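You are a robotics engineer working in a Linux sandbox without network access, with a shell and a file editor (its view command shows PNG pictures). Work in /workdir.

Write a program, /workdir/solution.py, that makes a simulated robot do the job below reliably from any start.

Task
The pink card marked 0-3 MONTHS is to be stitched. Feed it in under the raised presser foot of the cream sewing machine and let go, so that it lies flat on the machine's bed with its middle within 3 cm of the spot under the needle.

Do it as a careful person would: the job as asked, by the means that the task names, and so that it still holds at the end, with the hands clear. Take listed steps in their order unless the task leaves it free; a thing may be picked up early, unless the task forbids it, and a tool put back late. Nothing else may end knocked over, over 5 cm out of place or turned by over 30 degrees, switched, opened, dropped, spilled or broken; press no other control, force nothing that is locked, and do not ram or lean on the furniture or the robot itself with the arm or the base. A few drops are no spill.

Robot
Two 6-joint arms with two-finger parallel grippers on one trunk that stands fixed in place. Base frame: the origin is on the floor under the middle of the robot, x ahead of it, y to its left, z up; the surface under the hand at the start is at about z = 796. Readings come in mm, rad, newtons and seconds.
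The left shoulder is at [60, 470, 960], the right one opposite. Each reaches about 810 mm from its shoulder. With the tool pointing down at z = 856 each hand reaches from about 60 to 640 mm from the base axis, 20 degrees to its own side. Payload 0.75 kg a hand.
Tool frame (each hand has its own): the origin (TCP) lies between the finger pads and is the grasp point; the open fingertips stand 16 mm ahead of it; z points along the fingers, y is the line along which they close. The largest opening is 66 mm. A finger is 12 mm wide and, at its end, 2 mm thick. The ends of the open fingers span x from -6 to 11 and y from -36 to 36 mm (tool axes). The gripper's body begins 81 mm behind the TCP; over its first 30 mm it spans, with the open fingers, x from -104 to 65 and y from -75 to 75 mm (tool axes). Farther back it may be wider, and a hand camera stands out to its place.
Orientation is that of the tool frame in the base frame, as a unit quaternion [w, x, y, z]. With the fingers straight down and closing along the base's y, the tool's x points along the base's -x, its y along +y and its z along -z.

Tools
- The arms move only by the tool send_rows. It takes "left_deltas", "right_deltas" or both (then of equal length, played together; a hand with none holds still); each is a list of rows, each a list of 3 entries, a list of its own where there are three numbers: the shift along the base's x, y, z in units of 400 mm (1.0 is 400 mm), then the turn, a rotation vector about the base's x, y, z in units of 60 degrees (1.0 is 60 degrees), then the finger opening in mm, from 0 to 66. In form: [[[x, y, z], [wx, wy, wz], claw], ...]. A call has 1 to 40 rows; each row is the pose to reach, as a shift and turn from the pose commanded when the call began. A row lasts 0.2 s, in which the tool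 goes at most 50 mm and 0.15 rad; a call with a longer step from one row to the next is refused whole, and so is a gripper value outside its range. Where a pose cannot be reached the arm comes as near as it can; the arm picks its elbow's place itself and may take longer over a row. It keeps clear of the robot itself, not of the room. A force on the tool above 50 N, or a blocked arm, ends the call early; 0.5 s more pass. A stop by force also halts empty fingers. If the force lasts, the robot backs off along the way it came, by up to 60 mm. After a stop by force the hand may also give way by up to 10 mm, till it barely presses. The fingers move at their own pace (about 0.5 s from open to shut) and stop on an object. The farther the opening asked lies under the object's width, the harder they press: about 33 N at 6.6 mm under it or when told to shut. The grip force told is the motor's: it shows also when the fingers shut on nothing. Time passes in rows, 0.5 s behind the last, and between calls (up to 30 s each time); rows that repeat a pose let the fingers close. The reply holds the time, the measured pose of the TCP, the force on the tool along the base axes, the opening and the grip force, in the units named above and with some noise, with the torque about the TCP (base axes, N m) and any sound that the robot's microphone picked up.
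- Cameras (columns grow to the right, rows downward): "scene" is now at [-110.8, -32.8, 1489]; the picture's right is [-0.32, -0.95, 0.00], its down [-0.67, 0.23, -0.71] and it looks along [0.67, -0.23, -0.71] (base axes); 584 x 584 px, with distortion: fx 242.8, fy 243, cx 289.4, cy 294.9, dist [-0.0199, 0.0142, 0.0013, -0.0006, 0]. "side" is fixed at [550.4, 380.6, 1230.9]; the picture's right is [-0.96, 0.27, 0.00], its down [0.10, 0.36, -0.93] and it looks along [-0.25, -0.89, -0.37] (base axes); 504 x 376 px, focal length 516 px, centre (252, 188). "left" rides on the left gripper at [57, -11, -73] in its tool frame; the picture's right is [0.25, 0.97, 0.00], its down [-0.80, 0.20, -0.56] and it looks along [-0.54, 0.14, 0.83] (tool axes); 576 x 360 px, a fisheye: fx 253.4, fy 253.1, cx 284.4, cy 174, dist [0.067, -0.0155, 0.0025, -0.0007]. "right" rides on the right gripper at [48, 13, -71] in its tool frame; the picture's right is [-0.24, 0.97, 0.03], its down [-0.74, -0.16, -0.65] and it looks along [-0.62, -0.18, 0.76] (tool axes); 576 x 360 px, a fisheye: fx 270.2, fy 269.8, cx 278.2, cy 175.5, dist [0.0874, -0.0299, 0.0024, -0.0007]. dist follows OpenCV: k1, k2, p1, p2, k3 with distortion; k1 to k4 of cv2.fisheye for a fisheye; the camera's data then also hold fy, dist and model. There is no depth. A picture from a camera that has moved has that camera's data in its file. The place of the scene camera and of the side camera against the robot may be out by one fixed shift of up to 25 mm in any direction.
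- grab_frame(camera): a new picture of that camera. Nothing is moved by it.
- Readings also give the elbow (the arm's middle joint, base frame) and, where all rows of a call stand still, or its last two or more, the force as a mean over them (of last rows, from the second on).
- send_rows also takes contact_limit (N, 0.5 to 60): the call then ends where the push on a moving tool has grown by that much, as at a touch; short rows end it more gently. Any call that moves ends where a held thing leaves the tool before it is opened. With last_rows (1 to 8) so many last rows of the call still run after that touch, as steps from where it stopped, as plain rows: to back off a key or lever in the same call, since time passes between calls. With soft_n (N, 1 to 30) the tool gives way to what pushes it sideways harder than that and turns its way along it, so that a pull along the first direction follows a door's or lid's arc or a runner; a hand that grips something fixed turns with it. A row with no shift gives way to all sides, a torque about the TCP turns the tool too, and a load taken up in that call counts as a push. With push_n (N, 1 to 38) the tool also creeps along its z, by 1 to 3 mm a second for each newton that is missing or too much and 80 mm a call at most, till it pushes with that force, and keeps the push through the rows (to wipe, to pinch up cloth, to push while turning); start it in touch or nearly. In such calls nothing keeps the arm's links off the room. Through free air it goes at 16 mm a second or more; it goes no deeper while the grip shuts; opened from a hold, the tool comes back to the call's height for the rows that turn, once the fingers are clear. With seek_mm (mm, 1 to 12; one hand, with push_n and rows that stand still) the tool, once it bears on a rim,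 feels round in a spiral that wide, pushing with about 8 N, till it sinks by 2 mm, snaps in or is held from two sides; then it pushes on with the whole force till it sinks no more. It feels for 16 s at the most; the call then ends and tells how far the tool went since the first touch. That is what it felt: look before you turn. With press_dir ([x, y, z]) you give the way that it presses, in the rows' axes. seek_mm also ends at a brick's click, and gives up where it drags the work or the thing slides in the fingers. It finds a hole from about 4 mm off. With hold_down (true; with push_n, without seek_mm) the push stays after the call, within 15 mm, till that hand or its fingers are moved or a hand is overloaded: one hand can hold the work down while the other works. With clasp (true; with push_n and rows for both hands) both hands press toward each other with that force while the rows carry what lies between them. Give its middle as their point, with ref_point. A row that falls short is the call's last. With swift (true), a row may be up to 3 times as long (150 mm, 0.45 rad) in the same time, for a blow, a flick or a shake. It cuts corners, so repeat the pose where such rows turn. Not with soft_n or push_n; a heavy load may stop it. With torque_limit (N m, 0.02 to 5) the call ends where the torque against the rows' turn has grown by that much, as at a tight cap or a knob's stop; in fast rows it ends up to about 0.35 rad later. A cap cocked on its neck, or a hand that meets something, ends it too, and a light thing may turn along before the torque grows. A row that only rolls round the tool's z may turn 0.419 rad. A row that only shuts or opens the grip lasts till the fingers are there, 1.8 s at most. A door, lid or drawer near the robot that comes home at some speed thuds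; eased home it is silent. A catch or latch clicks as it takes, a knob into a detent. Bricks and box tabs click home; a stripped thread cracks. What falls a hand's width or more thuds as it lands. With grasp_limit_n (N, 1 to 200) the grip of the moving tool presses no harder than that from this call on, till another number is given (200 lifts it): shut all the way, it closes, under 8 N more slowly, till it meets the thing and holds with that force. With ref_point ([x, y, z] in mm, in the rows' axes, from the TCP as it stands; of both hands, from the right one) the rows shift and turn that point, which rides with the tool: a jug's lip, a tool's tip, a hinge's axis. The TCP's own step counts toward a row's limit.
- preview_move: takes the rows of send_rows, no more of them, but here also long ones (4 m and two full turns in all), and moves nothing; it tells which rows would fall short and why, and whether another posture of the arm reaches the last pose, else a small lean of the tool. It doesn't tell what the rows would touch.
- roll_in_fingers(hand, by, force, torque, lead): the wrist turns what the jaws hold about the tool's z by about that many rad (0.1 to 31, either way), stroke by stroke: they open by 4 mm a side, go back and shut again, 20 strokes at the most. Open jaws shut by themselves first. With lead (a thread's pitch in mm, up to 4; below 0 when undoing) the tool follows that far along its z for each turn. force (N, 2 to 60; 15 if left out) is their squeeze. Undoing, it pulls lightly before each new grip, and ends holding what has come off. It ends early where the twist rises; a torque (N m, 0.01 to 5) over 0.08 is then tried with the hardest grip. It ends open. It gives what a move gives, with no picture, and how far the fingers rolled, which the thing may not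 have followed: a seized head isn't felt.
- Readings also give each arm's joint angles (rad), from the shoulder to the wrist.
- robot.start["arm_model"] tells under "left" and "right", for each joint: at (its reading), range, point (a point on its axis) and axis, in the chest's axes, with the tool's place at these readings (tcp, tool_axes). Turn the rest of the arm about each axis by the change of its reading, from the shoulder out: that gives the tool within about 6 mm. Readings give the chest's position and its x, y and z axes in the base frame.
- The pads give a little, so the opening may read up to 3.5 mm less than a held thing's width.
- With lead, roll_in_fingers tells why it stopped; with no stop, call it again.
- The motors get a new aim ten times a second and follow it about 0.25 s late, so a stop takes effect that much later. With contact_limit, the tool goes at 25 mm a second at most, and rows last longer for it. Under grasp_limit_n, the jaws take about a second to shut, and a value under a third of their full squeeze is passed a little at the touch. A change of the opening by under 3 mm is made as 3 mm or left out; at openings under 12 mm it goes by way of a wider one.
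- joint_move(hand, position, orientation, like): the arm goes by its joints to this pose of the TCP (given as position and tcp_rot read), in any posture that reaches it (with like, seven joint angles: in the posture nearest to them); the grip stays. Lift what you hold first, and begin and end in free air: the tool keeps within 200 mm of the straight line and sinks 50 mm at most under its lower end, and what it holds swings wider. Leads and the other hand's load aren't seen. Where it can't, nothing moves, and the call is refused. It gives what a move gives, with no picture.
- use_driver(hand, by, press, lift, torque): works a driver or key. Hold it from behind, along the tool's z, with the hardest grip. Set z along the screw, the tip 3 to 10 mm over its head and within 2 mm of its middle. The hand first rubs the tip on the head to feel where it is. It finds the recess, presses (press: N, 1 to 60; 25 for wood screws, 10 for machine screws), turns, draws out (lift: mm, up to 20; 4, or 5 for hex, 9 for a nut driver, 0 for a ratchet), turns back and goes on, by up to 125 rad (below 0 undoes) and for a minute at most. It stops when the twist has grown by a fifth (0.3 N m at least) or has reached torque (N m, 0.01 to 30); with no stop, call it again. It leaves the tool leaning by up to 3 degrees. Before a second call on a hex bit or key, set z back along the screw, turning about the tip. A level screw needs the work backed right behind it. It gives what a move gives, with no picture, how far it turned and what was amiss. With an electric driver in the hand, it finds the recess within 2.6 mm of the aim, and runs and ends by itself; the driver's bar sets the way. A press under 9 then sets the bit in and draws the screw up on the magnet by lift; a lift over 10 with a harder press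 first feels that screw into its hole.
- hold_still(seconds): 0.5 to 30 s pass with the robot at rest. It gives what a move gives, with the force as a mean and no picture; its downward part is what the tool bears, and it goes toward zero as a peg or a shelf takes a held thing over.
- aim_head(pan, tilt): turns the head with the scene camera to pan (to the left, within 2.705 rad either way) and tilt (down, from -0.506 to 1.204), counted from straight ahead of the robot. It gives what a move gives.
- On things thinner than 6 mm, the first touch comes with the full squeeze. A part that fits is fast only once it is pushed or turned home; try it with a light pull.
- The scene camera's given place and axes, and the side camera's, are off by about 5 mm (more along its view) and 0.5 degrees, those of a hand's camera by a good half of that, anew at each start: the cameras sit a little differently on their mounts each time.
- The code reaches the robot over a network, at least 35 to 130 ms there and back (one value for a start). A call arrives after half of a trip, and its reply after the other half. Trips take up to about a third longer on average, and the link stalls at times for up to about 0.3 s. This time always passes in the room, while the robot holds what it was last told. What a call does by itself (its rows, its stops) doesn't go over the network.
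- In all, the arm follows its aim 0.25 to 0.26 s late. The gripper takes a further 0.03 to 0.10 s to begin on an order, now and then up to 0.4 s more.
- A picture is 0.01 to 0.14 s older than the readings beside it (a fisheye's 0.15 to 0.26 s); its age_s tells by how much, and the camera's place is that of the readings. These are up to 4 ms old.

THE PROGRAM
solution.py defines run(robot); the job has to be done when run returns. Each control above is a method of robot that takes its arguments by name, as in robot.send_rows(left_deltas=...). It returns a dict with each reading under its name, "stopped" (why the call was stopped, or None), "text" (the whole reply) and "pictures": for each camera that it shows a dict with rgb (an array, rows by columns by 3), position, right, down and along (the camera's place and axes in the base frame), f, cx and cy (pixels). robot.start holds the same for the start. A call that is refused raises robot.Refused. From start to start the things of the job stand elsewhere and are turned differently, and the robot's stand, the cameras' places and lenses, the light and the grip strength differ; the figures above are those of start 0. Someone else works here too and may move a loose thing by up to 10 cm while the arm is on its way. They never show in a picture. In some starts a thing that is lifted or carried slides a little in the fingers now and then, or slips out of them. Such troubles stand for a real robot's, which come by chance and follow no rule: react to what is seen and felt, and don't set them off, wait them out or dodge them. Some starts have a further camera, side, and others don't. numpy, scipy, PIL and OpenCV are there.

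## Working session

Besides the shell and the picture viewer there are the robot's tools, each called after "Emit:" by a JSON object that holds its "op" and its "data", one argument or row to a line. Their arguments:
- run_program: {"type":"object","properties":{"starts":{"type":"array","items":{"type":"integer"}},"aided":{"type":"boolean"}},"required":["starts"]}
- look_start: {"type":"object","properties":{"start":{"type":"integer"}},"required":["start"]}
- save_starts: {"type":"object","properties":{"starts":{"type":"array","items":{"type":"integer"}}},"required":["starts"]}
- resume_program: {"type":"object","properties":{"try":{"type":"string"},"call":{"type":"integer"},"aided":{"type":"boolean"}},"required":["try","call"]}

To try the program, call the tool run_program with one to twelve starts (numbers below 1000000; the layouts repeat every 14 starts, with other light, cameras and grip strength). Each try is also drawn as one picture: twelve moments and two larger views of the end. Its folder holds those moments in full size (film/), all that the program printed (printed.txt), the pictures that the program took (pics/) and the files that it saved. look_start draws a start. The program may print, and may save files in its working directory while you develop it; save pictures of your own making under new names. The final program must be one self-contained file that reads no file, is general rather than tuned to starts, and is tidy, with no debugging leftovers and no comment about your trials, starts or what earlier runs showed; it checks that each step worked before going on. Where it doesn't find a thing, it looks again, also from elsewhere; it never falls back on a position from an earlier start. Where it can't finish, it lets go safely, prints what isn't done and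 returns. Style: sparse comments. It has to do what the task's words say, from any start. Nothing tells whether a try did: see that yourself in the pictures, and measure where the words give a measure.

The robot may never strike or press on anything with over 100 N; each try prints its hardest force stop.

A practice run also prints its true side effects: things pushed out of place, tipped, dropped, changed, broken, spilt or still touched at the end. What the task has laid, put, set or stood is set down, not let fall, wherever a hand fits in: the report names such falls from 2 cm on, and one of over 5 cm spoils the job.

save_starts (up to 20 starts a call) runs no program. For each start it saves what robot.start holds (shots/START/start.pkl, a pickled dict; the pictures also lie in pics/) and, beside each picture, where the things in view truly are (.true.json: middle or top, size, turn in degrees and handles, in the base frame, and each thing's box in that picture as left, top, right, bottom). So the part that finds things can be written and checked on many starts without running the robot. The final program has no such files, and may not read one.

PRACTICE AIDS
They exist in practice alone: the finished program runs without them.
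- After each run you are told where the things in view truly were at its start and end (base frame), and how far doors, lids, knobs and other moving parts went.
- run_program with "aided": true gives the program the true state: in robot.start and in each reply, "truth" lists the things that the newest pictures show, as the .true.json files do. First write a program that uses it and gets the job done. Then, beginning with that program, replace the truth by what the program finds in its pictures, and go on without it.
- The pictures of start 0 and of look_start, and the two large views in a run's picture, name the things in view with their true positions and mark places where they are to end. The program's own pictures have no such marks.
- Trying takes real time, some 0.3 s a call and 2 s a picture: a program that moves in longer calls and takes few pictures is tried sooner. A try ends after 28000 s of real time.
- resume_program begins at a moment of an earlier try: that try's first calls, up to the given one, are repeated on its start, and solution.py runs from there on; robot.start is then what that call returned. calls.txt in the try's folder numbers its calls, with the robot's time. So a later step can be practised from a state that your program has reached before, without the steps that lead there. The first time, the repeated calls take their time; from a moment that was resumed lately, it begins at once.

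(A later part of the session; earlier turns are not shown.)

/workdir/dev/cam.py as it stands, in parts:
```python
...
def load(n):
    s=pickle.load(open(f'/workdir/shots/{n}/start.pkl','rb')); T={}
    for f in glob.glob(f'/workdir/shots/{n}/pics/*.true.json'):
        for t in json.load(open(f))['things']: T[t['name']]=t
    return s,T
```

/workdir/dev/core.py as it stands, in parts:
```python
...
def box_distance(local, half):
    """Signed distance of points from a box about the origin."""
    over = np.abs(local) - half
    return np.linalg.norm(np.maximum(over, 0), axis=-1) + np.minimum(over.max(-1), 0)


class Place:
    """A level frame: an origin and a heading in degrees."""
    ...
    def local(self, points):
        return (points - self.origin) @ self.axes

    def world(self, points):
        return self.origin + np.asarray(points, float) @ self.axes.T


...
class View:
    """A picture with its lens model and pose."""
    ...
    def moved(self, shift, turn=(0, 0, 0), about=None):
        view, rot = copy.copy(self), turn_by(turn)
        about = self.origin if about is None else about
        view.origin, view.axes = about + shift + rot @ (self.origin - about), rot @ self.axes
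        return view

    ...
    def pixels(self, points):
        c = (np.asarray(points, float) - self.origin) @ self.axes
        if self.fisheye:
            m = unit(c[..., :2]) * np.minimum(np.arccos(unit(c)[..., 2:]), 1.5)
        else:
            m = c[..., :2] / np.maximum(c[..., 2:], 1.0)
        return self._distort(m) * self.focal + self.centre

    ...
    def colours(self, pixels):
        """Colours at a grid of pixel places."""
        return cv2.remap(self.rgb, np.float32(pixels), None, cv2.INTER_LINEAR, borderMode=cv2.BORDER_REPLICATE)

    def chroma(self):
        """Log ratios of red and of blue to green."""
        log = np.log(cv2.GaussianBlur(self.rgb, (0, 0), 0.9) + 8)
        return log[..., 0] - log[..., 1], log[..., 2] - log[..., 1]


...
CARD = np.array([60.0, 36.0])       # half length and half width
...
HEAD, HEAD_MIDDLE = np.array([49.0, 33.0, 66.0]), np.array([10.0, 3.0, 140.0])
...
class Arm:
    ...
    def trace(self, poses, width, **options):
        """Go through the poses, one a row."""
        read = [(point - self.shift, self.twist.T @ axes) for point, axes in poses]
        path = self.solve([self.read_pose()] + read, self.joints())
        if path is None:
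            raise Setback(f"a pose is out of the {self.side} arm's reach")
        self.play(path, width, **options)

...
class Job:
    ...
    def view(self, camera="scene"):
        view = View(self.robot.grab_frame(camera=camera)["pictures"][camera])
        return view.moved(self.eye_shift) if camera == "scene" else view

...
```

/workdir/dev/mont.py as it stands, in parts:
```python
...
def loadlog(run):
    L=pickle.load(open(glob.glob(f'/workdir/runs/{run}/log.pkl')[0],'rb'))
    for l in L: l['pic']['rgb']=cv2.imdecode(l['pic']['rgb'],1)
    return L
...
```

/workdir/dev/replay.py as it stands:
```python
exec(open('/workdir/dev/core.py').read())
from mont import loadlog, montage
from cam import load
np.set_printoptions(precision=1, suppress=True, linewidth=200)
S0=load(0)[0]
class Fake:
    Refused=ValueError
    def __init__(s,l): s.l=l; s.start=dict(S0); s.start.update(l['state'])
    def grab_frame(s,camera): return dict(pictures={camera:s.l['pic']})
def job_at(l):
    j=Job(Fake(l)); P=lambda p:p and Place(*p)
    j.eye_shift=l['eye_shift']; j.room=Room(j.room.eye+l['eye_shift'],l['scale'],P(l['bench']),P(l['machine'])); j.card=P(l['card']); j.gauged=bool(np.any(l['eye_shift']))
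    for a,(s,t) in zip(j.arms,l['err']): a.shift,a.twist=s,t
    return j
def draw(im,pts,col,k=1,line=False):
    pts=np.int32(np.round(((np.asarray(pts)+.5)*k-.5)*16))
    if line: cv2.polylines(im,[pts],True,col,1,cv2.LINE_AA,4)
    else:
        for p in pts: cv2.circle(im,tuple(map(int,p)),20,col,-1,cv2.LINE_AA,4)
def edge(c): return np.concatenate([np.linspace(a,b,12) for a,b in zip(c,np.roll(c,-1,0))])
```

View /workdir/m1.png

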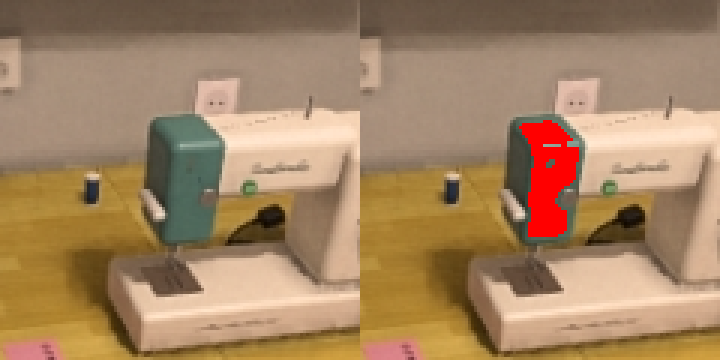

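```bash
cd /workdir/dev; cat cam.py | head -40; cat t_scene.py; python - <<'E'
import json
print(open('/workdir/shots/1/pics/'+[f for f in __import__('os').listdir('/workdir/shots/1/pics') if 'scene' in f and 'true' in f][0]).read()[:1500])
E
```

```text
import numpy as np, cv2, pickle, json, glob
def K(p): return np.array([[p['f'],0,p['cx']],[0,p.get('fy',p['f']),p['cy']],[0,0,1.]])
def Rcam(p): return np.array([p['right'],p['down'],p['along']],float).T
def rays_cam(p,uv):
    uv=np.asarray(uv,float).reshape(-1,1,2)
    if p.get('model')=='fisheye':
        m=(uv[:,0]-[p['cx'],p['cy']])/[p['f'],p['fy']]
        td=np.linalg.norm(m,axis=1); k=np.asarray(p['dist']); t=td.copy()
        for _ in range(10):
            t2=t*t
            t-=(t*(1+t2*(k[0]+t2*(k[1]+t2*(k[2]+t2*k[3]))))-td)/(1+t2*(3*k[0]+t2*(5*k[1]+t2*(7*k[2]+9*t2*k[3]))))
        return np.c_[m/np.maximum(td,1e-9)[:,None]*np.sin(t)[:,None],np.cos(t)]
    m=cv2.undistortPoints(uv,K(p),np.asarray(p.get('dist',np.zeros(5)),float))[:,0]
    r=np.c_[m,np.ones(len(m))]; return r/np.linalg.norm(r,axis=1)[:,None]
def proj_cam(p,X):
    X=np.asarray(X,float).reshape(-1,3)
    if p.get('model')=='fisheye':
        r=np.hypot(X[:,0],X[:,1]); t=np.arctan2(r,X[:,2]); k=p['dist']; t2=t*t
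        td=t*(1+t2*(k[0]+t2*(k[1]+t2*(k[2]+t2*k[3]))))
        return X[:,:2]*(td/np.maximum(r,1e-9))[:,None]*[p['f'],p['fy']]+[p['cx'],p['cy']]
    return cv2.projectPoints(X,np.zeros(3),np.zeros(3),K(p),np.asarray(p.get('dist',np.zeros(5)),float))[0][:,0]
def proj(p,X): return proj_cam(p,(np.asarray(X,float).reshape(-1,3)-p['position'])@Rcam(p))
def onz(p,uv,z):
    d=rays_cam(p,uv)@Rcam(p).T; o=np.asarray(p['position'],float)
    return o+d*((z-o[2])/d[:,2])[:,None]
def load(n):
    s=pickle.load(open(f'/workdir/shots/{n}/start.pkl','rb')); T={}
    for f in glob.glob(f'/workdir/shots/{n}/pics/*.true.json'):
        for t in json.load(open(f))['things']: T[t['name']]=t
    return s,T
import sys,time
exec(open('p1_view.py').read()+open('p2_find.py').read());DECK_TOP=833;DECK_FRONT=182
from cam import load
for n in map(int,sys.argv[1:]):
    s,T=load(n);b=T['sewing machine bed'];sc=b['size'][0]/160.7;c=T['store card']
    M=Place(Place(b['top'],b['yaw']+90).world(np.array([-1.6,18.8,0])*sc),b['yaw']+90)
    v=View(s['pictures']['scene']);t=time.time()
    f=find_card(v,860,1.06,True)
    if not f: print(n,'no card');continue
    k=f[2]/(v.origin[2]-860);z=BENCH_HEIGHT*k*v.origin[2]/(1+BENCH_HEIGHT*k);S=z/BENCH_HEIGHT
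    g=find_card(v,z,S);card=g[1];t1=time.time()
    B=find_bench(v,card);t2=time.time();m=find_machine(v,B,S)
    tr=lambda X:M.local(np.array(c['centre'])+(X-card.origin)*sc/S)
    print(n,'%.2f %.2f'%(f[0].score,g[0].score),'s %.3f'%(S/sc),(card.origin-c['centre']).round(),'yaw %.1f %.1f'%(wrap(card.yaw-c['yaw'],180),B.yaw-M.yaw),'edge %.1f'%(tr(B.origin)[0]/sc),m and (tr(m.origin).round(1)[:2],round(m.yaw-M.yaw,1)),'%.1f %.1f %.1f'%(t1-t,t2-t1,time.time()-t2))
{"time_s": 0.0, "things": [{"name": "store card", "centre": [760.0, -286.0, 840.0], "size": [123.0, 74.0, 2.0], "yaw": 175.0, "tilt": 0, "foot_top_z": [839.0, 842.0], "box": [248, 268, 271, 287]}, {"name": "sewing machine bed", "top": [803.0, -512.0, 907.0], "size": [164.0, 135.0], "yaw": -95.0}, {"name": "sewing machine sew button", "centre": [761.0, -556.0, 1054.0], "handles": [[757.0, -556.0, 1054.0]], "moves": "slides", "axis": [1.0, -0.09, 0.0], "now": -0.0, "shut_open": [0.0, 3.0]}]}
```

Emit:
{"op": "save_starts", "data": {
  "starts": [40,41,42,43,44,45,46,47,48,49,50,51,52,53,54,55,56,57,58,59]
}}

```text
shots/40: start.pkl, pics/000_scene.true.json, pics/000_right.true.json, pics/000_left.true.json, pics/000_side.true.json
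shots/41: start.pkl, pics/000_scene.true.json, pics/000_right.true.json, pics/000_left.true.json, pics/000_side.true.json
shots/42: start.pkl, pics/000_scene.true.json, pics/000_right.true.json, pics/000_left.true.json, pics/000_side.true.json
shots/43: start.pkl, pics/000_scene.true.json, pics/000_right.true.json, pics/000_left.true.json, pics/000_side.true.json
shots/44: start.pkl, pics/000_scene.true.json, pics/000_right.true.json, pics/000_left.true.json, pics/000_side.true.json
shots/45: start.pkl, pics/000_scene.true.json, pics/000_right.true.json, pics/000_left.true.json, pics/000_side.true.json
shots/46: start.pkl, pics/000_scene.true.json, pics/000_right.true.json, pics/000_left.true.json, pics/000_side.true.json
shots/47: start.pkl, pics/000_scene.true.json, pics/000_right.true.json, pics/000_left.true.json, pics/000_side.true.json
shots/48: start.pkl, pics/000_scene.true.json, pics/000_right.true.json, pics/000_left.true.json, pics/000_side.true.json
shots/49: start.pkl, pics/000_scene.true.json, pics/000_right.true.json, pics/000_left.true.json, pics/000_side.true.json
shots/50: start.pkl, pics/000_scene.true.json, pics/000_right.true.json, pics/000_left.true.json, pics/000_side.true.json
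shots/51: start.pkl, pics/000_scene.true.json, pics/000_right.true.json, pics/000_left.true.json, pics/000_side.true.json
shots/52: start.pkl, pics/000_scene.true.json, pics/000_right.true.json, pics/000_left.true.json, pics/000_side.true.json
shots/53: start.pkl, pics/000_scene.true.json, pics/000_right.true.json, pics/000_left.true.json, pics/000_side.true.json
shots/54: start.pkl, pics/000_scene.true.json, pics/000_right.true.json, pics/000_left.true.json, pics/000_side.true.json
shots/55: start.pkl, pics/000_scene.true.json, pics/000_right.true.json, pics/000_left.true.json, pics/000_side.true.json
shots/56: start.pkl, pics/000_scene.true.json, pics/000_right.true.json, pics/000_left.true.json, pics/000_side.true.json
shots/57: start.pkl, pics/000_scene.true.json, pics/000_right.true.json, pics/000_left.true.json, pics/000_side.true.json
shots/58: start.pkl, pics/000_scene.true.json, pics/000_right.true.json, pics/000_left.true.json, pics/000_side.true.json
shots/59: start.pkl, pics/000_scene.true.json, pics/000_right.true.json, pics/000_left.true.json, pics/000_side.true.json
```

Emit:
{"op": "save_starts", "data": {
  "starts": [60,61,62,63,64,65,66,67,68,69,70,71,72,73,74,75,76,77,78,79]
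}}

```text
shots/60: start.pkl, pics/000_scene.true.json, pics/000_right.true.json, pics/000_left.true.json, pics/000_side.true.json
shots/61: start.pkl, pics/000_scene.true.json, pics/000_right.true.json, pics/000_left.true.json, pics/000_side.true.json
shots/62: start.pkl, pics/000_scene.true.json, pics/000_right.true.json, pics/000_left.true.json, pics/000_side.true.json
shots/63: start.pkl, pics/000_scene.true.json, pics/000_right.true.json, pics/000_left.true.json, pics/000_side.true.json
shots/64: start.pkl, pics/000_scene.true.json, pics/000_right.true.json, pics/000_left.true.json, pics/000_side.true.json
shots/65: start.pkl, pics/000_scene.true.json, pics/000_right.true.json, pics/000_left.true.json, pics/000_side.true.json
shots/66: start.pkl, pics/000_scene.true.json, pics/000_right.true.json, pics/000_left.true.json, pics/000_side.true.json
shots/67: start.pkl, pics/000_scene.true.json, pics/000_right.true.json, pics/000_left.true.json, pics/000_side.true.json
shots/68: start.pkl, pics/000_scene.true.json, pics/000_right.true.json, pics/000_left.true.json, pics/000_side.true.json
shots/69: start.pkl, pics/000_scene.true.json, pics/000_right.true.json, pics/000_left.true.json, pics/000_side.true.json
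shots/70: start.pkl, pics/000_scene.true.json, pics/000_right.true.json, pics/000_left.true.json, pics/000_side.true.json
shots/71: start.pkl, pics/000_scene.true.json, pics/000_right.true.json, pics/000_left.true.json, pics/000_side.true.json
shots/72: start.pkl, pics/000_scene.true.json, pics/000_right.true.json, pics/000_left.true.json, pics/000_side.true.json
shots/73: start.pkl, pics/000_scene.true.json, pics/000_right.true.json, pics/000_left.true.json, pics/000_side.true.json
shots/74: start.pkl, pics/000_scene.true.json, pics/000_right.true.json, pics/000_left.true.json, pics/000_side.true.json
shots/75: start.pkl, pics/000_scene.true.json, pics/000_right.true.json, pics/000_left.true.json, pics/000_side.true.json
shots/76: start.pkl, pics/000_scene.true.json, pics/000_right.true.json, pics/000_left.true.json, pics/000_side.true.json
shots/77: start.pkl, pics/000_scene.true.json, pics/000_right.true.json, pics/000_left.true.json, pics/000_side.true.json
shots/78: start.pkl, pics/000_scene.true.json, pics/000_right.true.json, pics/000_left.true.json, pics/000_side.true.json
shots/79: start.pkl, pics/000_scene.true.json, pics/000_right.true.json, pics/000_left.true.json, pics/000_side.true.json
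```

```bash
cd /workdir/dev; cat > t_tint.py <<'E'
exec(open('replay.py').read())
import os
rows=[]
for n in range(200):
    if not os.path.exists(f'/workdir/shots/{n}/start.pkl'): continue
    s,T=load(n);b=T['sewing machine bed'];sc=b['size'][0]/160.7;c=T['store card']
    M=Place(Place(b['top'],b['yaw']+90).world(np.array([-1.6,18.8,0])*sc),b['yaw']+90)
    v=View(s['pictures']['scene']); red,blue=v.chroma()
    def at(P,r=3):
        p=v.pixels(P).round().astype(int); w=(slice(p[1]-r,p[1]+r+1),slice(p[0]-r,p[0]+r+1)); return np.median(red[w]),np.median(blue[w]),np.median(v.rgb[w][...,1])
    rows.append([n,*at(M.world(HEAD_MIDDLE*sc),6),*at(M.world(np.array([0,-100,200])*sc)),*at(np.array(c['centre']))])
R=np.array(rows); np.set_printoptions(precision=2)
print('     teal r b g | cream r b g | card r b g')
for q in (0,5,50,95,100): print(q,np.percentile(R[:,1:],q,axis=0))
print(R[np.argsort(-R[:,1])[:5]]); print(R[np.argsort(R[:,7])[:4]])
D=np.c_[R[:,1:3]-R[:,4:6],R[:,7:9]-R[:,4:6]]
for q in (0,5,50,95,100): print(q,np.percentile(D,q,axis=0))
E
python t_tint.py
```

```text
     teal r b g | cream r b g | card r b g
0 [-0.48 -0.23 15.   -0.09 -0.26  9.    0.27 -0.05 52.  ]
5 [-0.42 -0.18 22.95 -0.03 -0.21 18.95  0.31 -0.02 80.85]
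50 [ -0.23  -0.09  88.     0.06  -0.11  79.5    0.45   0.06 134.5 ]
95 [  0.1   -0.01 132.1    0.18  -0.02 254.05   0.54   0.15 174.1 ]
100 [  0.15   0.01 146.     0.24   0.02 255.     0.63   0.19 197.  ]
[[ 16.     0.15  -0.1   27.     0.19  -0.14  18.     0.61   0.01  52.  ]
 [ 67.     0.13  -0.2   30.     0.1   -0.09  84.     0.5    0.05 149.  ]
 [ 32.     0.12  -0.17  19.     0.    -0.06 255.     0.49   0.02  98.  ]
 [ 60.     0.11  -0.14  23.     0.11  -0.09  59.     0.54   0.07 137.  ]
 [ 62.     0.1   -0.15  51.     0.13  -0.19  48.     0.43   0.02 161.  ]]
[[ 36.    -0.33  -0.01 146.     0.     0.   255.     0.27   0.13 190.  ]
 [  8.    -0.31  -0.12 144.     0.1   -0.21 190.     0.28   0.01 183.  ]
 [ 66.    -0.47  -0.08 111.    -0.06  -0.12  32.     0.29  -0.02 117.  ]
 [ 64.    -0.26  -0.04 125.     0.08  -0.07  82.     0.3    0.05 197.  ]]
0 [-0.52 -0.11  0.15  0.05]
5 [-0.47 -0.06  0.27  0.09]
50 [-0.31  0.02  0.38  0.17]
95 [0.03 0.1  0.46 0.28]
100 [0.12 0.16 0.5  0.34]
```

```bash
cd /workdir/dev; cat > t_moved.py <<'E'
exec(open('replay.py').read())
import sys,glob
def strayed(before, now, card, scale):
    """How much of the card's colour shows where there was none before, as a share of the card's face."""
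    span = np.arange(-170.0, 171, 3)
    grid = np.dstack([*np.meshgrid(span, span), np.zeros((len(span),) * 2)])
    outside = box_distance(grid[..., :2], CARD * scale)
    old, new = (np.log(cv2.GaussianBlur(view.colours(view.pixels(card.world(grid))), (0, 0), 1) + 8) for view in (before, now))
    colour = np.median(old[outside < -6], axis=0)
    def alike(log, within):
        red, green, blue = np.moveaxis(log - colour, -1, 0)
        return (red - green > -within) & (abs(blue - green) < within) & (red > -0.7)
    return np.sum(alike(new, 0.12) & ~alike(old, 0.17) & (outside > 9)) / np.sum(outside < 0)
for run in sorted(r for a in sys.argv[1:] for r in glob.glob('/workdir/runs/'+a)):
    run=run.split('/')[-1]
    try: L=loadlog(run)
    except Exception: continue
    ref=None;neg=[];pos=[];prev=None
    for i,l in enumerate(L):
        if l['cam']!='scene': continue
        if l['by'] in('first_map','locate_card'): 
            ref=l
        elif l['by']=='check_card' and ref is not None:
            V=lambda k:View(k['pic']).moved(l['eye_shift'])
            c=Place(*l['card'])
            neg.append(strayed(V(ref),V(l),c,l['scale']))
            if prev and prev[0] is not ref and abs(prev[1].origin[2]-c.origin[2])<3:
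                pos.append((round(np.linalg.norm(prev[1].origin-c.origin)),round(strayed(V(prev[0]),V(l),prev[1],l['scale']),2)))
            last=(ref,c)
        if l['by'] in('locate_card',) and 'last' in dir(): prev=last
    print(run,' '.join('%.2f'%n for n in neg),'|',*['%d:%.2f'%p for p in pos])
E
python t_moved.py '01[5-9]*' '02[0-4]*'
```

```text
015_start3  |
016_start0 0.00 0.00 0.00 0.00 0.00 0.00 | 198:0.09 198:0.07 198:0.04
016_start1 0.00 0.00 0.00 0.00 0.00 0.00 0.00 0.00 | 151:0.67 151:0.66 151:0.57
016_start3 0.00 0.00 0.00 0.00 0.00 0.00 0.00 0.00 0.00 0.00 0.00 0.00 0.00 0.00 0.00 0.00 0.00 0.00 0.00 0.00 0.00 0.00 0.00 0.00 0.00 0.00 | 44:0.08 44:0.20 44:0.08 1:0.00 1:0.00 1:0.00 1:0.00 3:0.00 3:0.00 1:0.00 1:0.00 1:0.00 1:0.00 1:0.00 1:0.00 1:0.00 1:0.00 4:0.00 4:0.00 4:0.00 4:0.00
016_start4 0.00 0.00 0.00 0.00 0.00 0.00 | 98:0.70 98:0.65 98:0.46
017_start3  |
018_start3 0.00 |
019_start3 0.00 0.00 0.00 0.00 0.00 0.00 0.00 0.00 0.00 0.00 0.00 0.00 0.00 0.00 0.00 0.00 0.00 0.00 0.00 0.00 0.00 0.00 0.00 0.00 0.00 0.00 0.00 0.00 0.00 0.00 0.00 | 60:0.40 60:0.46 60:0.40 214:0.08 214:0.05 209:0.02 209:0.05 209:0.02 190:0.32 190:0.29 214:0.00 214:0.00 214:0.00 209:0.06 209:0.05 213:0.04 213:0.07 213:0.04 220:0.00 220:0.00 213:0.00 213:0.00 213:0.00 210:0.06 210:0.06 213:0.06 213:0.10 213:0.06
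019_start4 0.00 0.00 0.00 0.00 0.00 0.00 0.00 0.00 0.00 0.00 | 94:0.57 94:0.43 7:0.00 7:0.00 7:0.00
019_start5 0.00 0.00 0.00 0.00 0.00 0.00 | 118:0.60 118:0.65 118:0.48
019_start6 0.00 0.00 0.00 0.00 0.00 0.00 0.00 0.00 0.00 0.00 0.00 0.00 | 56:0.31 56:0.31 28:0.12 28:0.13 8:0.00 8:0.00 5:0.00 5:0.00 5:0.00
019_start7 0.00 0.00 0.00 0.00 0.00 0.00 0.00 0.00 0.00 0.00 0.00 0.00 0.00 0.00 0.00 0.00 0.00 0.00 0.00 0.00 0.00 0.00 0.00 0.00 | 37:0.20 37:0.20 26:0.13 26:0.13 29:0.14 29:0.14 16:0.06 16:0.06 12:0.03 12:0.02 18:0.06 18:0.06 4:0.00 4:0.00 7:0.00 7:0.00 8:0.00 8:0.00 4:0.00 4:0.00 4:0.00
019_start8 0.00 0.00 0.00 0.00 0.00 0.00 0.00 0.00 0.00 0.00 | 13:0.02 13:0.02 5:0.00 5:0.00 5:0.00 5:0.00 5:0.00
020_start3  |
021_start7  |
022_start7  |
023_start10 0.00 0.00 0.00 0.00 0.00 0.00 0.00 0.00 0.00 0.00 | 24:0.06 24:0.08 102:0.56 102:0.63 59:0.20 59:0.22 59:0.08
023_start11 0.00 0.00 0.00 0.00 0.00 0.00 0.00 0.00 0.00 0.00 0.00 0.00 0.00 0.00 0.00 0.00 0.00 0.00 0.00 0.00 | 27:0.14 27:0.14 103:0.83 103:0.91 109:0.67 109:0.44 66:0.63 66:0.25 109:0.89 109:0.48 30:0.18 30:0.05 37:0.27 37:0.28 44:0.26 44:0.26 44:0.25
023_start13 0.00 0.00 0.00 0.00 0.00 0.00 | 135:0.76 135:0.78 135:0.69
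023_start3 0.00 0.00 0.00 0.00 0.00 0.00 0.00 0.00 | 60:0.41 60:0.49 60:0.44
023_start7 0.00 0.00 0.00 0.00 0.00 0.00 0.00 0.00 0.00 0.00 | 40:0.20 40:0.22 115:0.69 115:0.71 27:0.13 27:0.12 27:0.09
023_start9 0.00 0.00 0.00 0.00 0.00 0.00 0.00 0.00 | 175:0.45 175:0.45 175:0.42
024_start42 0.00 0.00 0.00 0.00 0.00 0.00 0.00 0.00 | 189:0.13 189:0.13 10:0.00 10:0.00 10:0.00
024_start43 0.00 0.00 0.00 0.00 0.00 0.00 0.00 0.00 0.00 0.00 | 123:0.61 123:0.44 25:0.12 25:0.12 25:0.12
024_start44 0.00 0.00 0.00 0.00 0.00 0.00 | 280:0.00 280:0.00 280:0.00
024_start46 0.00 0.00 0.00 0.00 0.00 0.00 | 95:0.66 95:0.65 95:0.51
024_start47 0.00 0.00 0.00 0.00 0.00 0.00 | 120:0.58 120:0.63 120:0.46
024_start48 0.00 0.00 0.00 0.00 0.00 0.00 | 117:0.70 117:0.66 117:0.54
024_start50 0.00 0.00 0.00 0.00 0.00 0.00 0.00 0.00 0.00 0.00 0.00 0.00 0.00 0.00 0.00 0.00 0.00 0.00 0.00 0.00 0.00 0.00 0.00 0.00 0.00 0.00 0.00 0.00 0.00 0.00 0.00 0.00 0.00 | 25:0.15 25:0.17 9:0.03 9:0.03 9:0.02 245:0.04 0:0.00 0:0.00 2:0.00 2:0.00 3:0.00 3:0.00 182:0.30 182:0.40 43:0.35 43:0.35 35:0.30 35:0.05 27:0.18 27:0.18 27:0.18 0:0.00 0:0.00 0:0.00 0:0.00 0:0.00 0:0.00 0:0.00 0:0.00 0:0.00
024_start54 0.00 0.00 0.00 0.00 0.00 0.00 0.00 0.00 0.00 0.00 | 11:0.03 11:0.03 49:0.51 49:0.45 38:0.26 38:0.26 38:0.24
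```

```bash
cd /workdir/dev; grep -n -B14 -A6 'stopped' ../runs/024_start50/trace.txt | cut -c1-330 | head -60; python feeds.py '023*' '024*' | cut -c1-250
```

```text
99-   #79 t133.6 r trace n15 [ 0.2  2.  35.2] miss [ 1.  -0.4 -2.5] at [290.6 -37.2 843.9] w 1.8 F [ -1.  -4. -12.] 
100-   #80 t135.4 r follow n6 [34.   0.9 51.1] miss [-0.3 -0.2  1.9] at [324.3 -36.5 896.9] w 1.7 F [2. 4. 6.] 
101-   #81 pic right [18] ([360.0, -8.0, 895.0], 173.0, 11)
102-  holds 1.7 True
103-   #82 pic scene [19] ([360.0, -8.0, 896.0], 173.0, 11)
104-  find_held 0.1s P([ 27.7 -33.2   0. ] -78.2)
105-   #83 t138.8 r reach n13 [  67.1 -192.6   -0.3] miss [-1.3  2.3  0.5] at [ 390.1 -226.8  897.1] w 1.7 F [-6. -8.  8.] 
106-   #84 pic right [20] ([429.0, -249.0, 896.0], 114.0, 10)
107-  holds 1.7 True
108-   #85 pic scene [21] ([429.0, -249.0, 896.0], 114.0, 10)
109-  find_held 0.1s P([ 27.7 -32.3   0. ] -76.8)
110-  refeed (5.852 {card=P([ 525.1 -235.6  856.2] -66.1) yaw=10 tip=[ 491.9 -208.9  856.2] shed=([ 477.4 -211.7  879.4] R[10.7 22.  90. ]) joints=[ 0.9  0.2  2.5  0.8 -1.1  1.3]})
111-   #86 t139.9 r reach n1 [ 0.5  0.3 -8.5] miss [ 1.2 -1.2  1.7] at [ 391.8 -227.7  890.3] w 1.7 F [-5. -8.  8.] 
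112-   #87 t142.5 r reach n10 [ 89.   18.2 -11.7] miss [-0.5 -1.6 -0.2] at [ 480.3 -211.1  878.4] w 1.7 F [-10.  -8.   6.] 
113:   #88 t143.3 r trace n5 [2.2 1.9 9.9] miss [-1.4 -0.7 -7.8] at [ 481.1 -209.9  880.5] w 9.2 F [-1. -1.  0.] stopped in row 2 (right hand): the force on the tool passed its limit at 50 N (the readings are from after the stop); the commanded pose is now the measured one
114:Setback: a move was stopped: stopped in row 2 (right hand): the force on the tool passed its limit at 50 N (the readings are from after the stop); the commanded pose is now the measured one.
115-> step ()
116-   #89 t145.2 r back_out n6 [-90.2 -17.   10. ] miss [ -3.8  -2.3 -13.8] at [ 387.1 -229.2  876.7] w 9.2 F [  8.   8. -13.] 
117-   #90 t148.6 r travel n13 [-9.4 -1.3 87.3] miss [-0.2  0.4  2.2] at [ 377.5 -230.1  966.2] w 65.9 F [ -3.   3. -10.] 
118-   #91 joint_move [0.45, -0.34, 0.0, 2.35, 0.4, 0.24, 0.75]
119-   #92 t153.9 r travel n17 [-164.3 -344.7  230.9] miss [ 0.3 -0.7  2. ] at [ 230.8 -629.3 1228.6] w 65.9 F [ -4.   7. -15.] 
120-   #93 pic scene [22] ([415.0, -253.0, 801.0], 91.0, 0)
023_start10 p20 [ 43. -11. -28.] [ 37. -12. -30.] [ 35. -10. -30.] 2.2T 2.2T plate 0.65 dz -1 feed [-1. 22.] off [ 5. -9.  9.]
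023_start11 p10 [ 42.  -7. -11.] [ 39. -10.  -9.] [37. -4. -7.] 2.0T 2.0T plate 0.67 dz 4 feed [15. 28.] off [ 1. -8. -2.]
023_start13 p20 [39. 11. -4.] [48.  9. -4.] [36. 13. -3.] 2.0T 2.0T plate 0.58 dz 3 feed [-9. 28.] off [-10.   3. -10.]
023_start3 p10 [ 43.   4. -10.] [ 36.   3. -10.] [ 28.   3. -11.] 2.1T 2.1T plate 0.67 dz 0 feed [-21.  22.] off [-11.  -3.   0.]
023_start7 p10 [ 42. -15. -36.] [ 26.  -7. -34.] [ 33. -10. -37.] 2.3T 2.3T plate 0.55 dz -0 feed [-7. 22.] off [ 3. -6.  1.]
023_start9 p20 [ 24. -34. -75.] [ 22. -39. -76.] [ 12. -29. -78.] 2.1T 1.9T plate 0.58 dz 4 feed [20. 22.] off [-20.   1.  10.]
024_start42 p33 [ 13. -36. -59.] [ 17. -36. -65.] [ 13. -38. -63.] 1.9T 1.9T plate 0.67 dz 3 feed [-53.  22.] off [-4. -1.  0.]
024_start43 p10 [ 40.  -3. -24.] [ 37.  -1. -25.] [ 30.  -4. -28.] 2.0T 2.0T plate 0.60 dz 2 feed [-14.  22.] off [109. -20.   0.]
024_start44 p26 [ 23. -31. -57.] [ 18. -33. -61.] [ 22. -32. -58.] 2.0T 2.0T plate 0.60 dz 0 feed [-57.  22.] off [-5. -1. -2.]
024_start46 p20 [ 46. -18. -46.] [ 47. -17. -45.] [ 43. -17. -45.] 1.5T 1.5T plate 0.56 dz 3 feed [ 5. 28.] off [-0. -1.  1.]
024_start47 p10 [ 41. -11. -26.] [ 37.  -6. -26.] [ 35.  -8. -27.] 2.2T 2.2T plate 0.67 dz 0 feed [16. 28.] off [ 2. -3.  4.]
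024_start48 p15 [ 40. -19. -39.] [ 39. -21. -39.] [ 36. -19. -40.] 2.3T 2.3T plate 0.68 dz 3 feed [11. 22.] off [-3. -4.  5.]
024_start50 p33 [ 22. -30. -71.] [ 28. -33. -78.] [ 28. -32. -77.] 1.7T 1.7T plate 0.60 dz 1 feed [11. 22.] off [-105.   -1.  -23.]
024_start50 - ['Setback: the card has been moved.'] []
024_start50 - ['Setback: the card has been moved.'] []
024_start50 - ['Setback: the card has been moved.'] []
024_start50 p33 [ 25. -36. -77.] [ 28. -40. -80.] [ 26. -40. -79.] 1.7T 1.7T plate 0.59 dz 5 feed [ 1. 22.] off [-11.   3.   7.]
024_start54 p20 [ 23. -31. -63.] [ 25. -36. -66.] [ 20. -34. -66.] 2.0T 2.0T plate 0.65 dz 2 feed [12. 22.] off [-3.  1.  1.]
```

```bash
cd /workdir/dev; cat > t_fedz.py <<'E'
exec(open('replay.py').read())
import sys,glob,re
for run in sorted(r for a in sys.argv[1:] for r in glob.glob('/workdir/runs/'+a)):
    lines=open(run+'/trace.txt').read().split('\n'); run=run.split('/')[-1]; L=loadlog(run)
    for i,ln in enumerate(lines):
        if ln.startswith('  refeed'):
            k=int(re.findall(r'pic scene \[(\d+)\]',' '.join(lines[i-3:i]))[-1]); l=L[k]; T=l['T']; c=T['store card']; b=T['sewing machine bed']; sc=b['size'][0]/160.7
            at=[x for x in lines[i+1:i+8] if ' reach ' in x][-1]; p=np.array(re.findall(r'at \[(.*?)\]',at)[0].split(),float)
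            d=p-np.array(l['state']['right_position']); M=Place(Place(b['top'],b['yaw']+90).world(np.array([-1.6,18.8,0])*sc),b['yaw']+90)
            print(run,'s %.2f'%sc,'centre',M.local(np.array(c['centre'])+d),'tilt',c['tilt'],'lo/hi',np.array(c['foot_top_z'])+d[2]-M.origin[2],'foot %.1f'%(21*sc), re.findall(r'miss \[.*?\]',at)[0])
E
python t_fedz.py '019*' '023*' '024*'
```

```text
019_start3 s 1.11 centre [-7.1  7.   6.7] tilt 9 lo/hi [-5.3 18.7] foot 23.3 miss [-1.3  0.1 -0.9]
019_start3 s 1.11 centre [-9.6 17.5  7.8] tilt 9 lo/hi [-4.2 19.8] foot 23.3 miss [0.5 0.3 0.3]
019_start3 s 1.11 centre [-10.4  19.3   7.3] tilt 9 lo/hi [-4.7 19.3] foot 23.3 miss [-1.2  0.  -0.9]
019_start3 s 1.11 centre [-9.  17.1  7.6] tilt 9 lo/hi [-4.4 19.6] foot 23.3 miss [-0.1  0.9 -0.1]
019_start3 s 1.11 centre [-10.3  18.1   7.2] tilt 9 lo/hi [-4.8 19.2] foot 23.3 miss [-0.2 -0.1 -0.2]
019_start3 s 1.11 centre [-7.   6.9  7.3] tilt 9 lo/hi [-4.7 18.3] foot 23.3 miss [-1.2 -0.4 -0.8]
019_start4 s 0.98 centre [ 0.5  7.9 12.2] tilt 7 lo/hi [ 3.2 22.2] foot 20.6 miss [-0.7  0.   0.1]
019_start5 s 1.10 centre [-3.3  7.3 10.3] tilt 7 lo/hi [ 0.3 19.3] foot 23.1 miss [-2.1 -0.1 -1.3]
019_start6 s 1.14 centre [-1.   5.8 12.7] tilt 4 lo/hi [ 7.7 17.7] foot 23.9 miss [-0.9 -1.1 -3.1]
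019_start7 s 1.13 centre [3.5 5.5 7.8] tilt 7 lo/hi [-2.2 17.8] foot 23.7 miss [-0.5  0.5 -0.9]
019_start8 s 0.98 centre [-0.   4.6 11.5] tilt 4 lo/hi [ 6.5 17.5] foot 20.6 miss [-0.4 -1.6 -1.3]
023_start10 s 1.14 centre [ 2.2  6.2 12.2] tilt 8 lo/hi [ 1.2 23.2] foot 23.9 miss [0.7 1.9 0.6]
023_start11 s 1.13 centre [ 3.3  4.2 11.3] tilt 8 lo/hi [ 0.3 22.3] foot 23.8 miss [ 0.6 -0.7  2.1]
023_start13 s 1.00 centre [-3.   5.2 10.3] tilt 7 lo/hi [ 1.3 19.3] foot 21.0 miss [-1.3 -2.  -0.8]
023_start3 s 1.11 centre [-7.7  6.5  7.7] tilt 9 lo/hi [-4.3 19.7] foot 23.3 miss [-0.9 -1.4 -0.1]
023_start7 s 1.13 centre [-3.7  6.6  9.7] tilt 8 lo/hi [-2.3 21.7] foot 23.7 miss [-0.6 -0.7  0.7]
023_start9 s 1.01 centre [7.4 5.7 7.5] tilt 13 lo/hi [-5.5 21.5] foot 21.3 miss [-0.9 -0.6 -1. ]
024_start42 s 0.98 centre [ 1.3  8.5 11.3] tilt 10 lo/hi [ 1.3 22.3] foot 20.6 miss [ 0.3 -1.5 -1.4]
024_start43 s 1.02 centre [-1.   6.3  8.9] tilt 7 lo/hi [-0.1 18.9] foot 21.4 miss [-2.4  0.  -0. ]
024_start44 s 0.99 centre [-4.2  5.4 16.4] tilt 8 lo/hi [ 7.4 24.4] foot 20.8 miss [-0.5 -0.3  2.6]
024_start46 s 0.98 centre [4.5 4.8 9.5] tilt 7 lo/hi [ 0.5 17.5] foot 20.6 miss [ 0.8 -1.9 -2. ]
024_start47 s 1.10 centre [-1.   7.2 13.4] tilt 7 lo/hi [ 3.4 23.4] foot 23.1 miss [0.1 0.7 1.7]
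024_start48 s 1.14 centre [ 1.1  6.9 13.3] tilt 7 lo/hi [ 3.3 23.3] foot 23.9 miss [ 0.2 -0.3 -0.6]
024_start50 s 0.98 centre [ 1.2  4.2 12.3] tilt 10 lo/hi [ 2.3 22.3] foot 20.6 miss [-0.5 -1.6 -0.2]
024_start50 s 0.98 centre [-0.2  4.3 10.6] tilt 9 lo/hi [ 1.6 19.6] foot 20.6 miss [-0.2 -0.2 -2.1]
024_start54 s 1.01 centre [ 1.9  5.2 13.6] tilt 8 lo/hi [ 4.6 22.6] foot 21.3 miss [-1.3  0.2  0.6]
```

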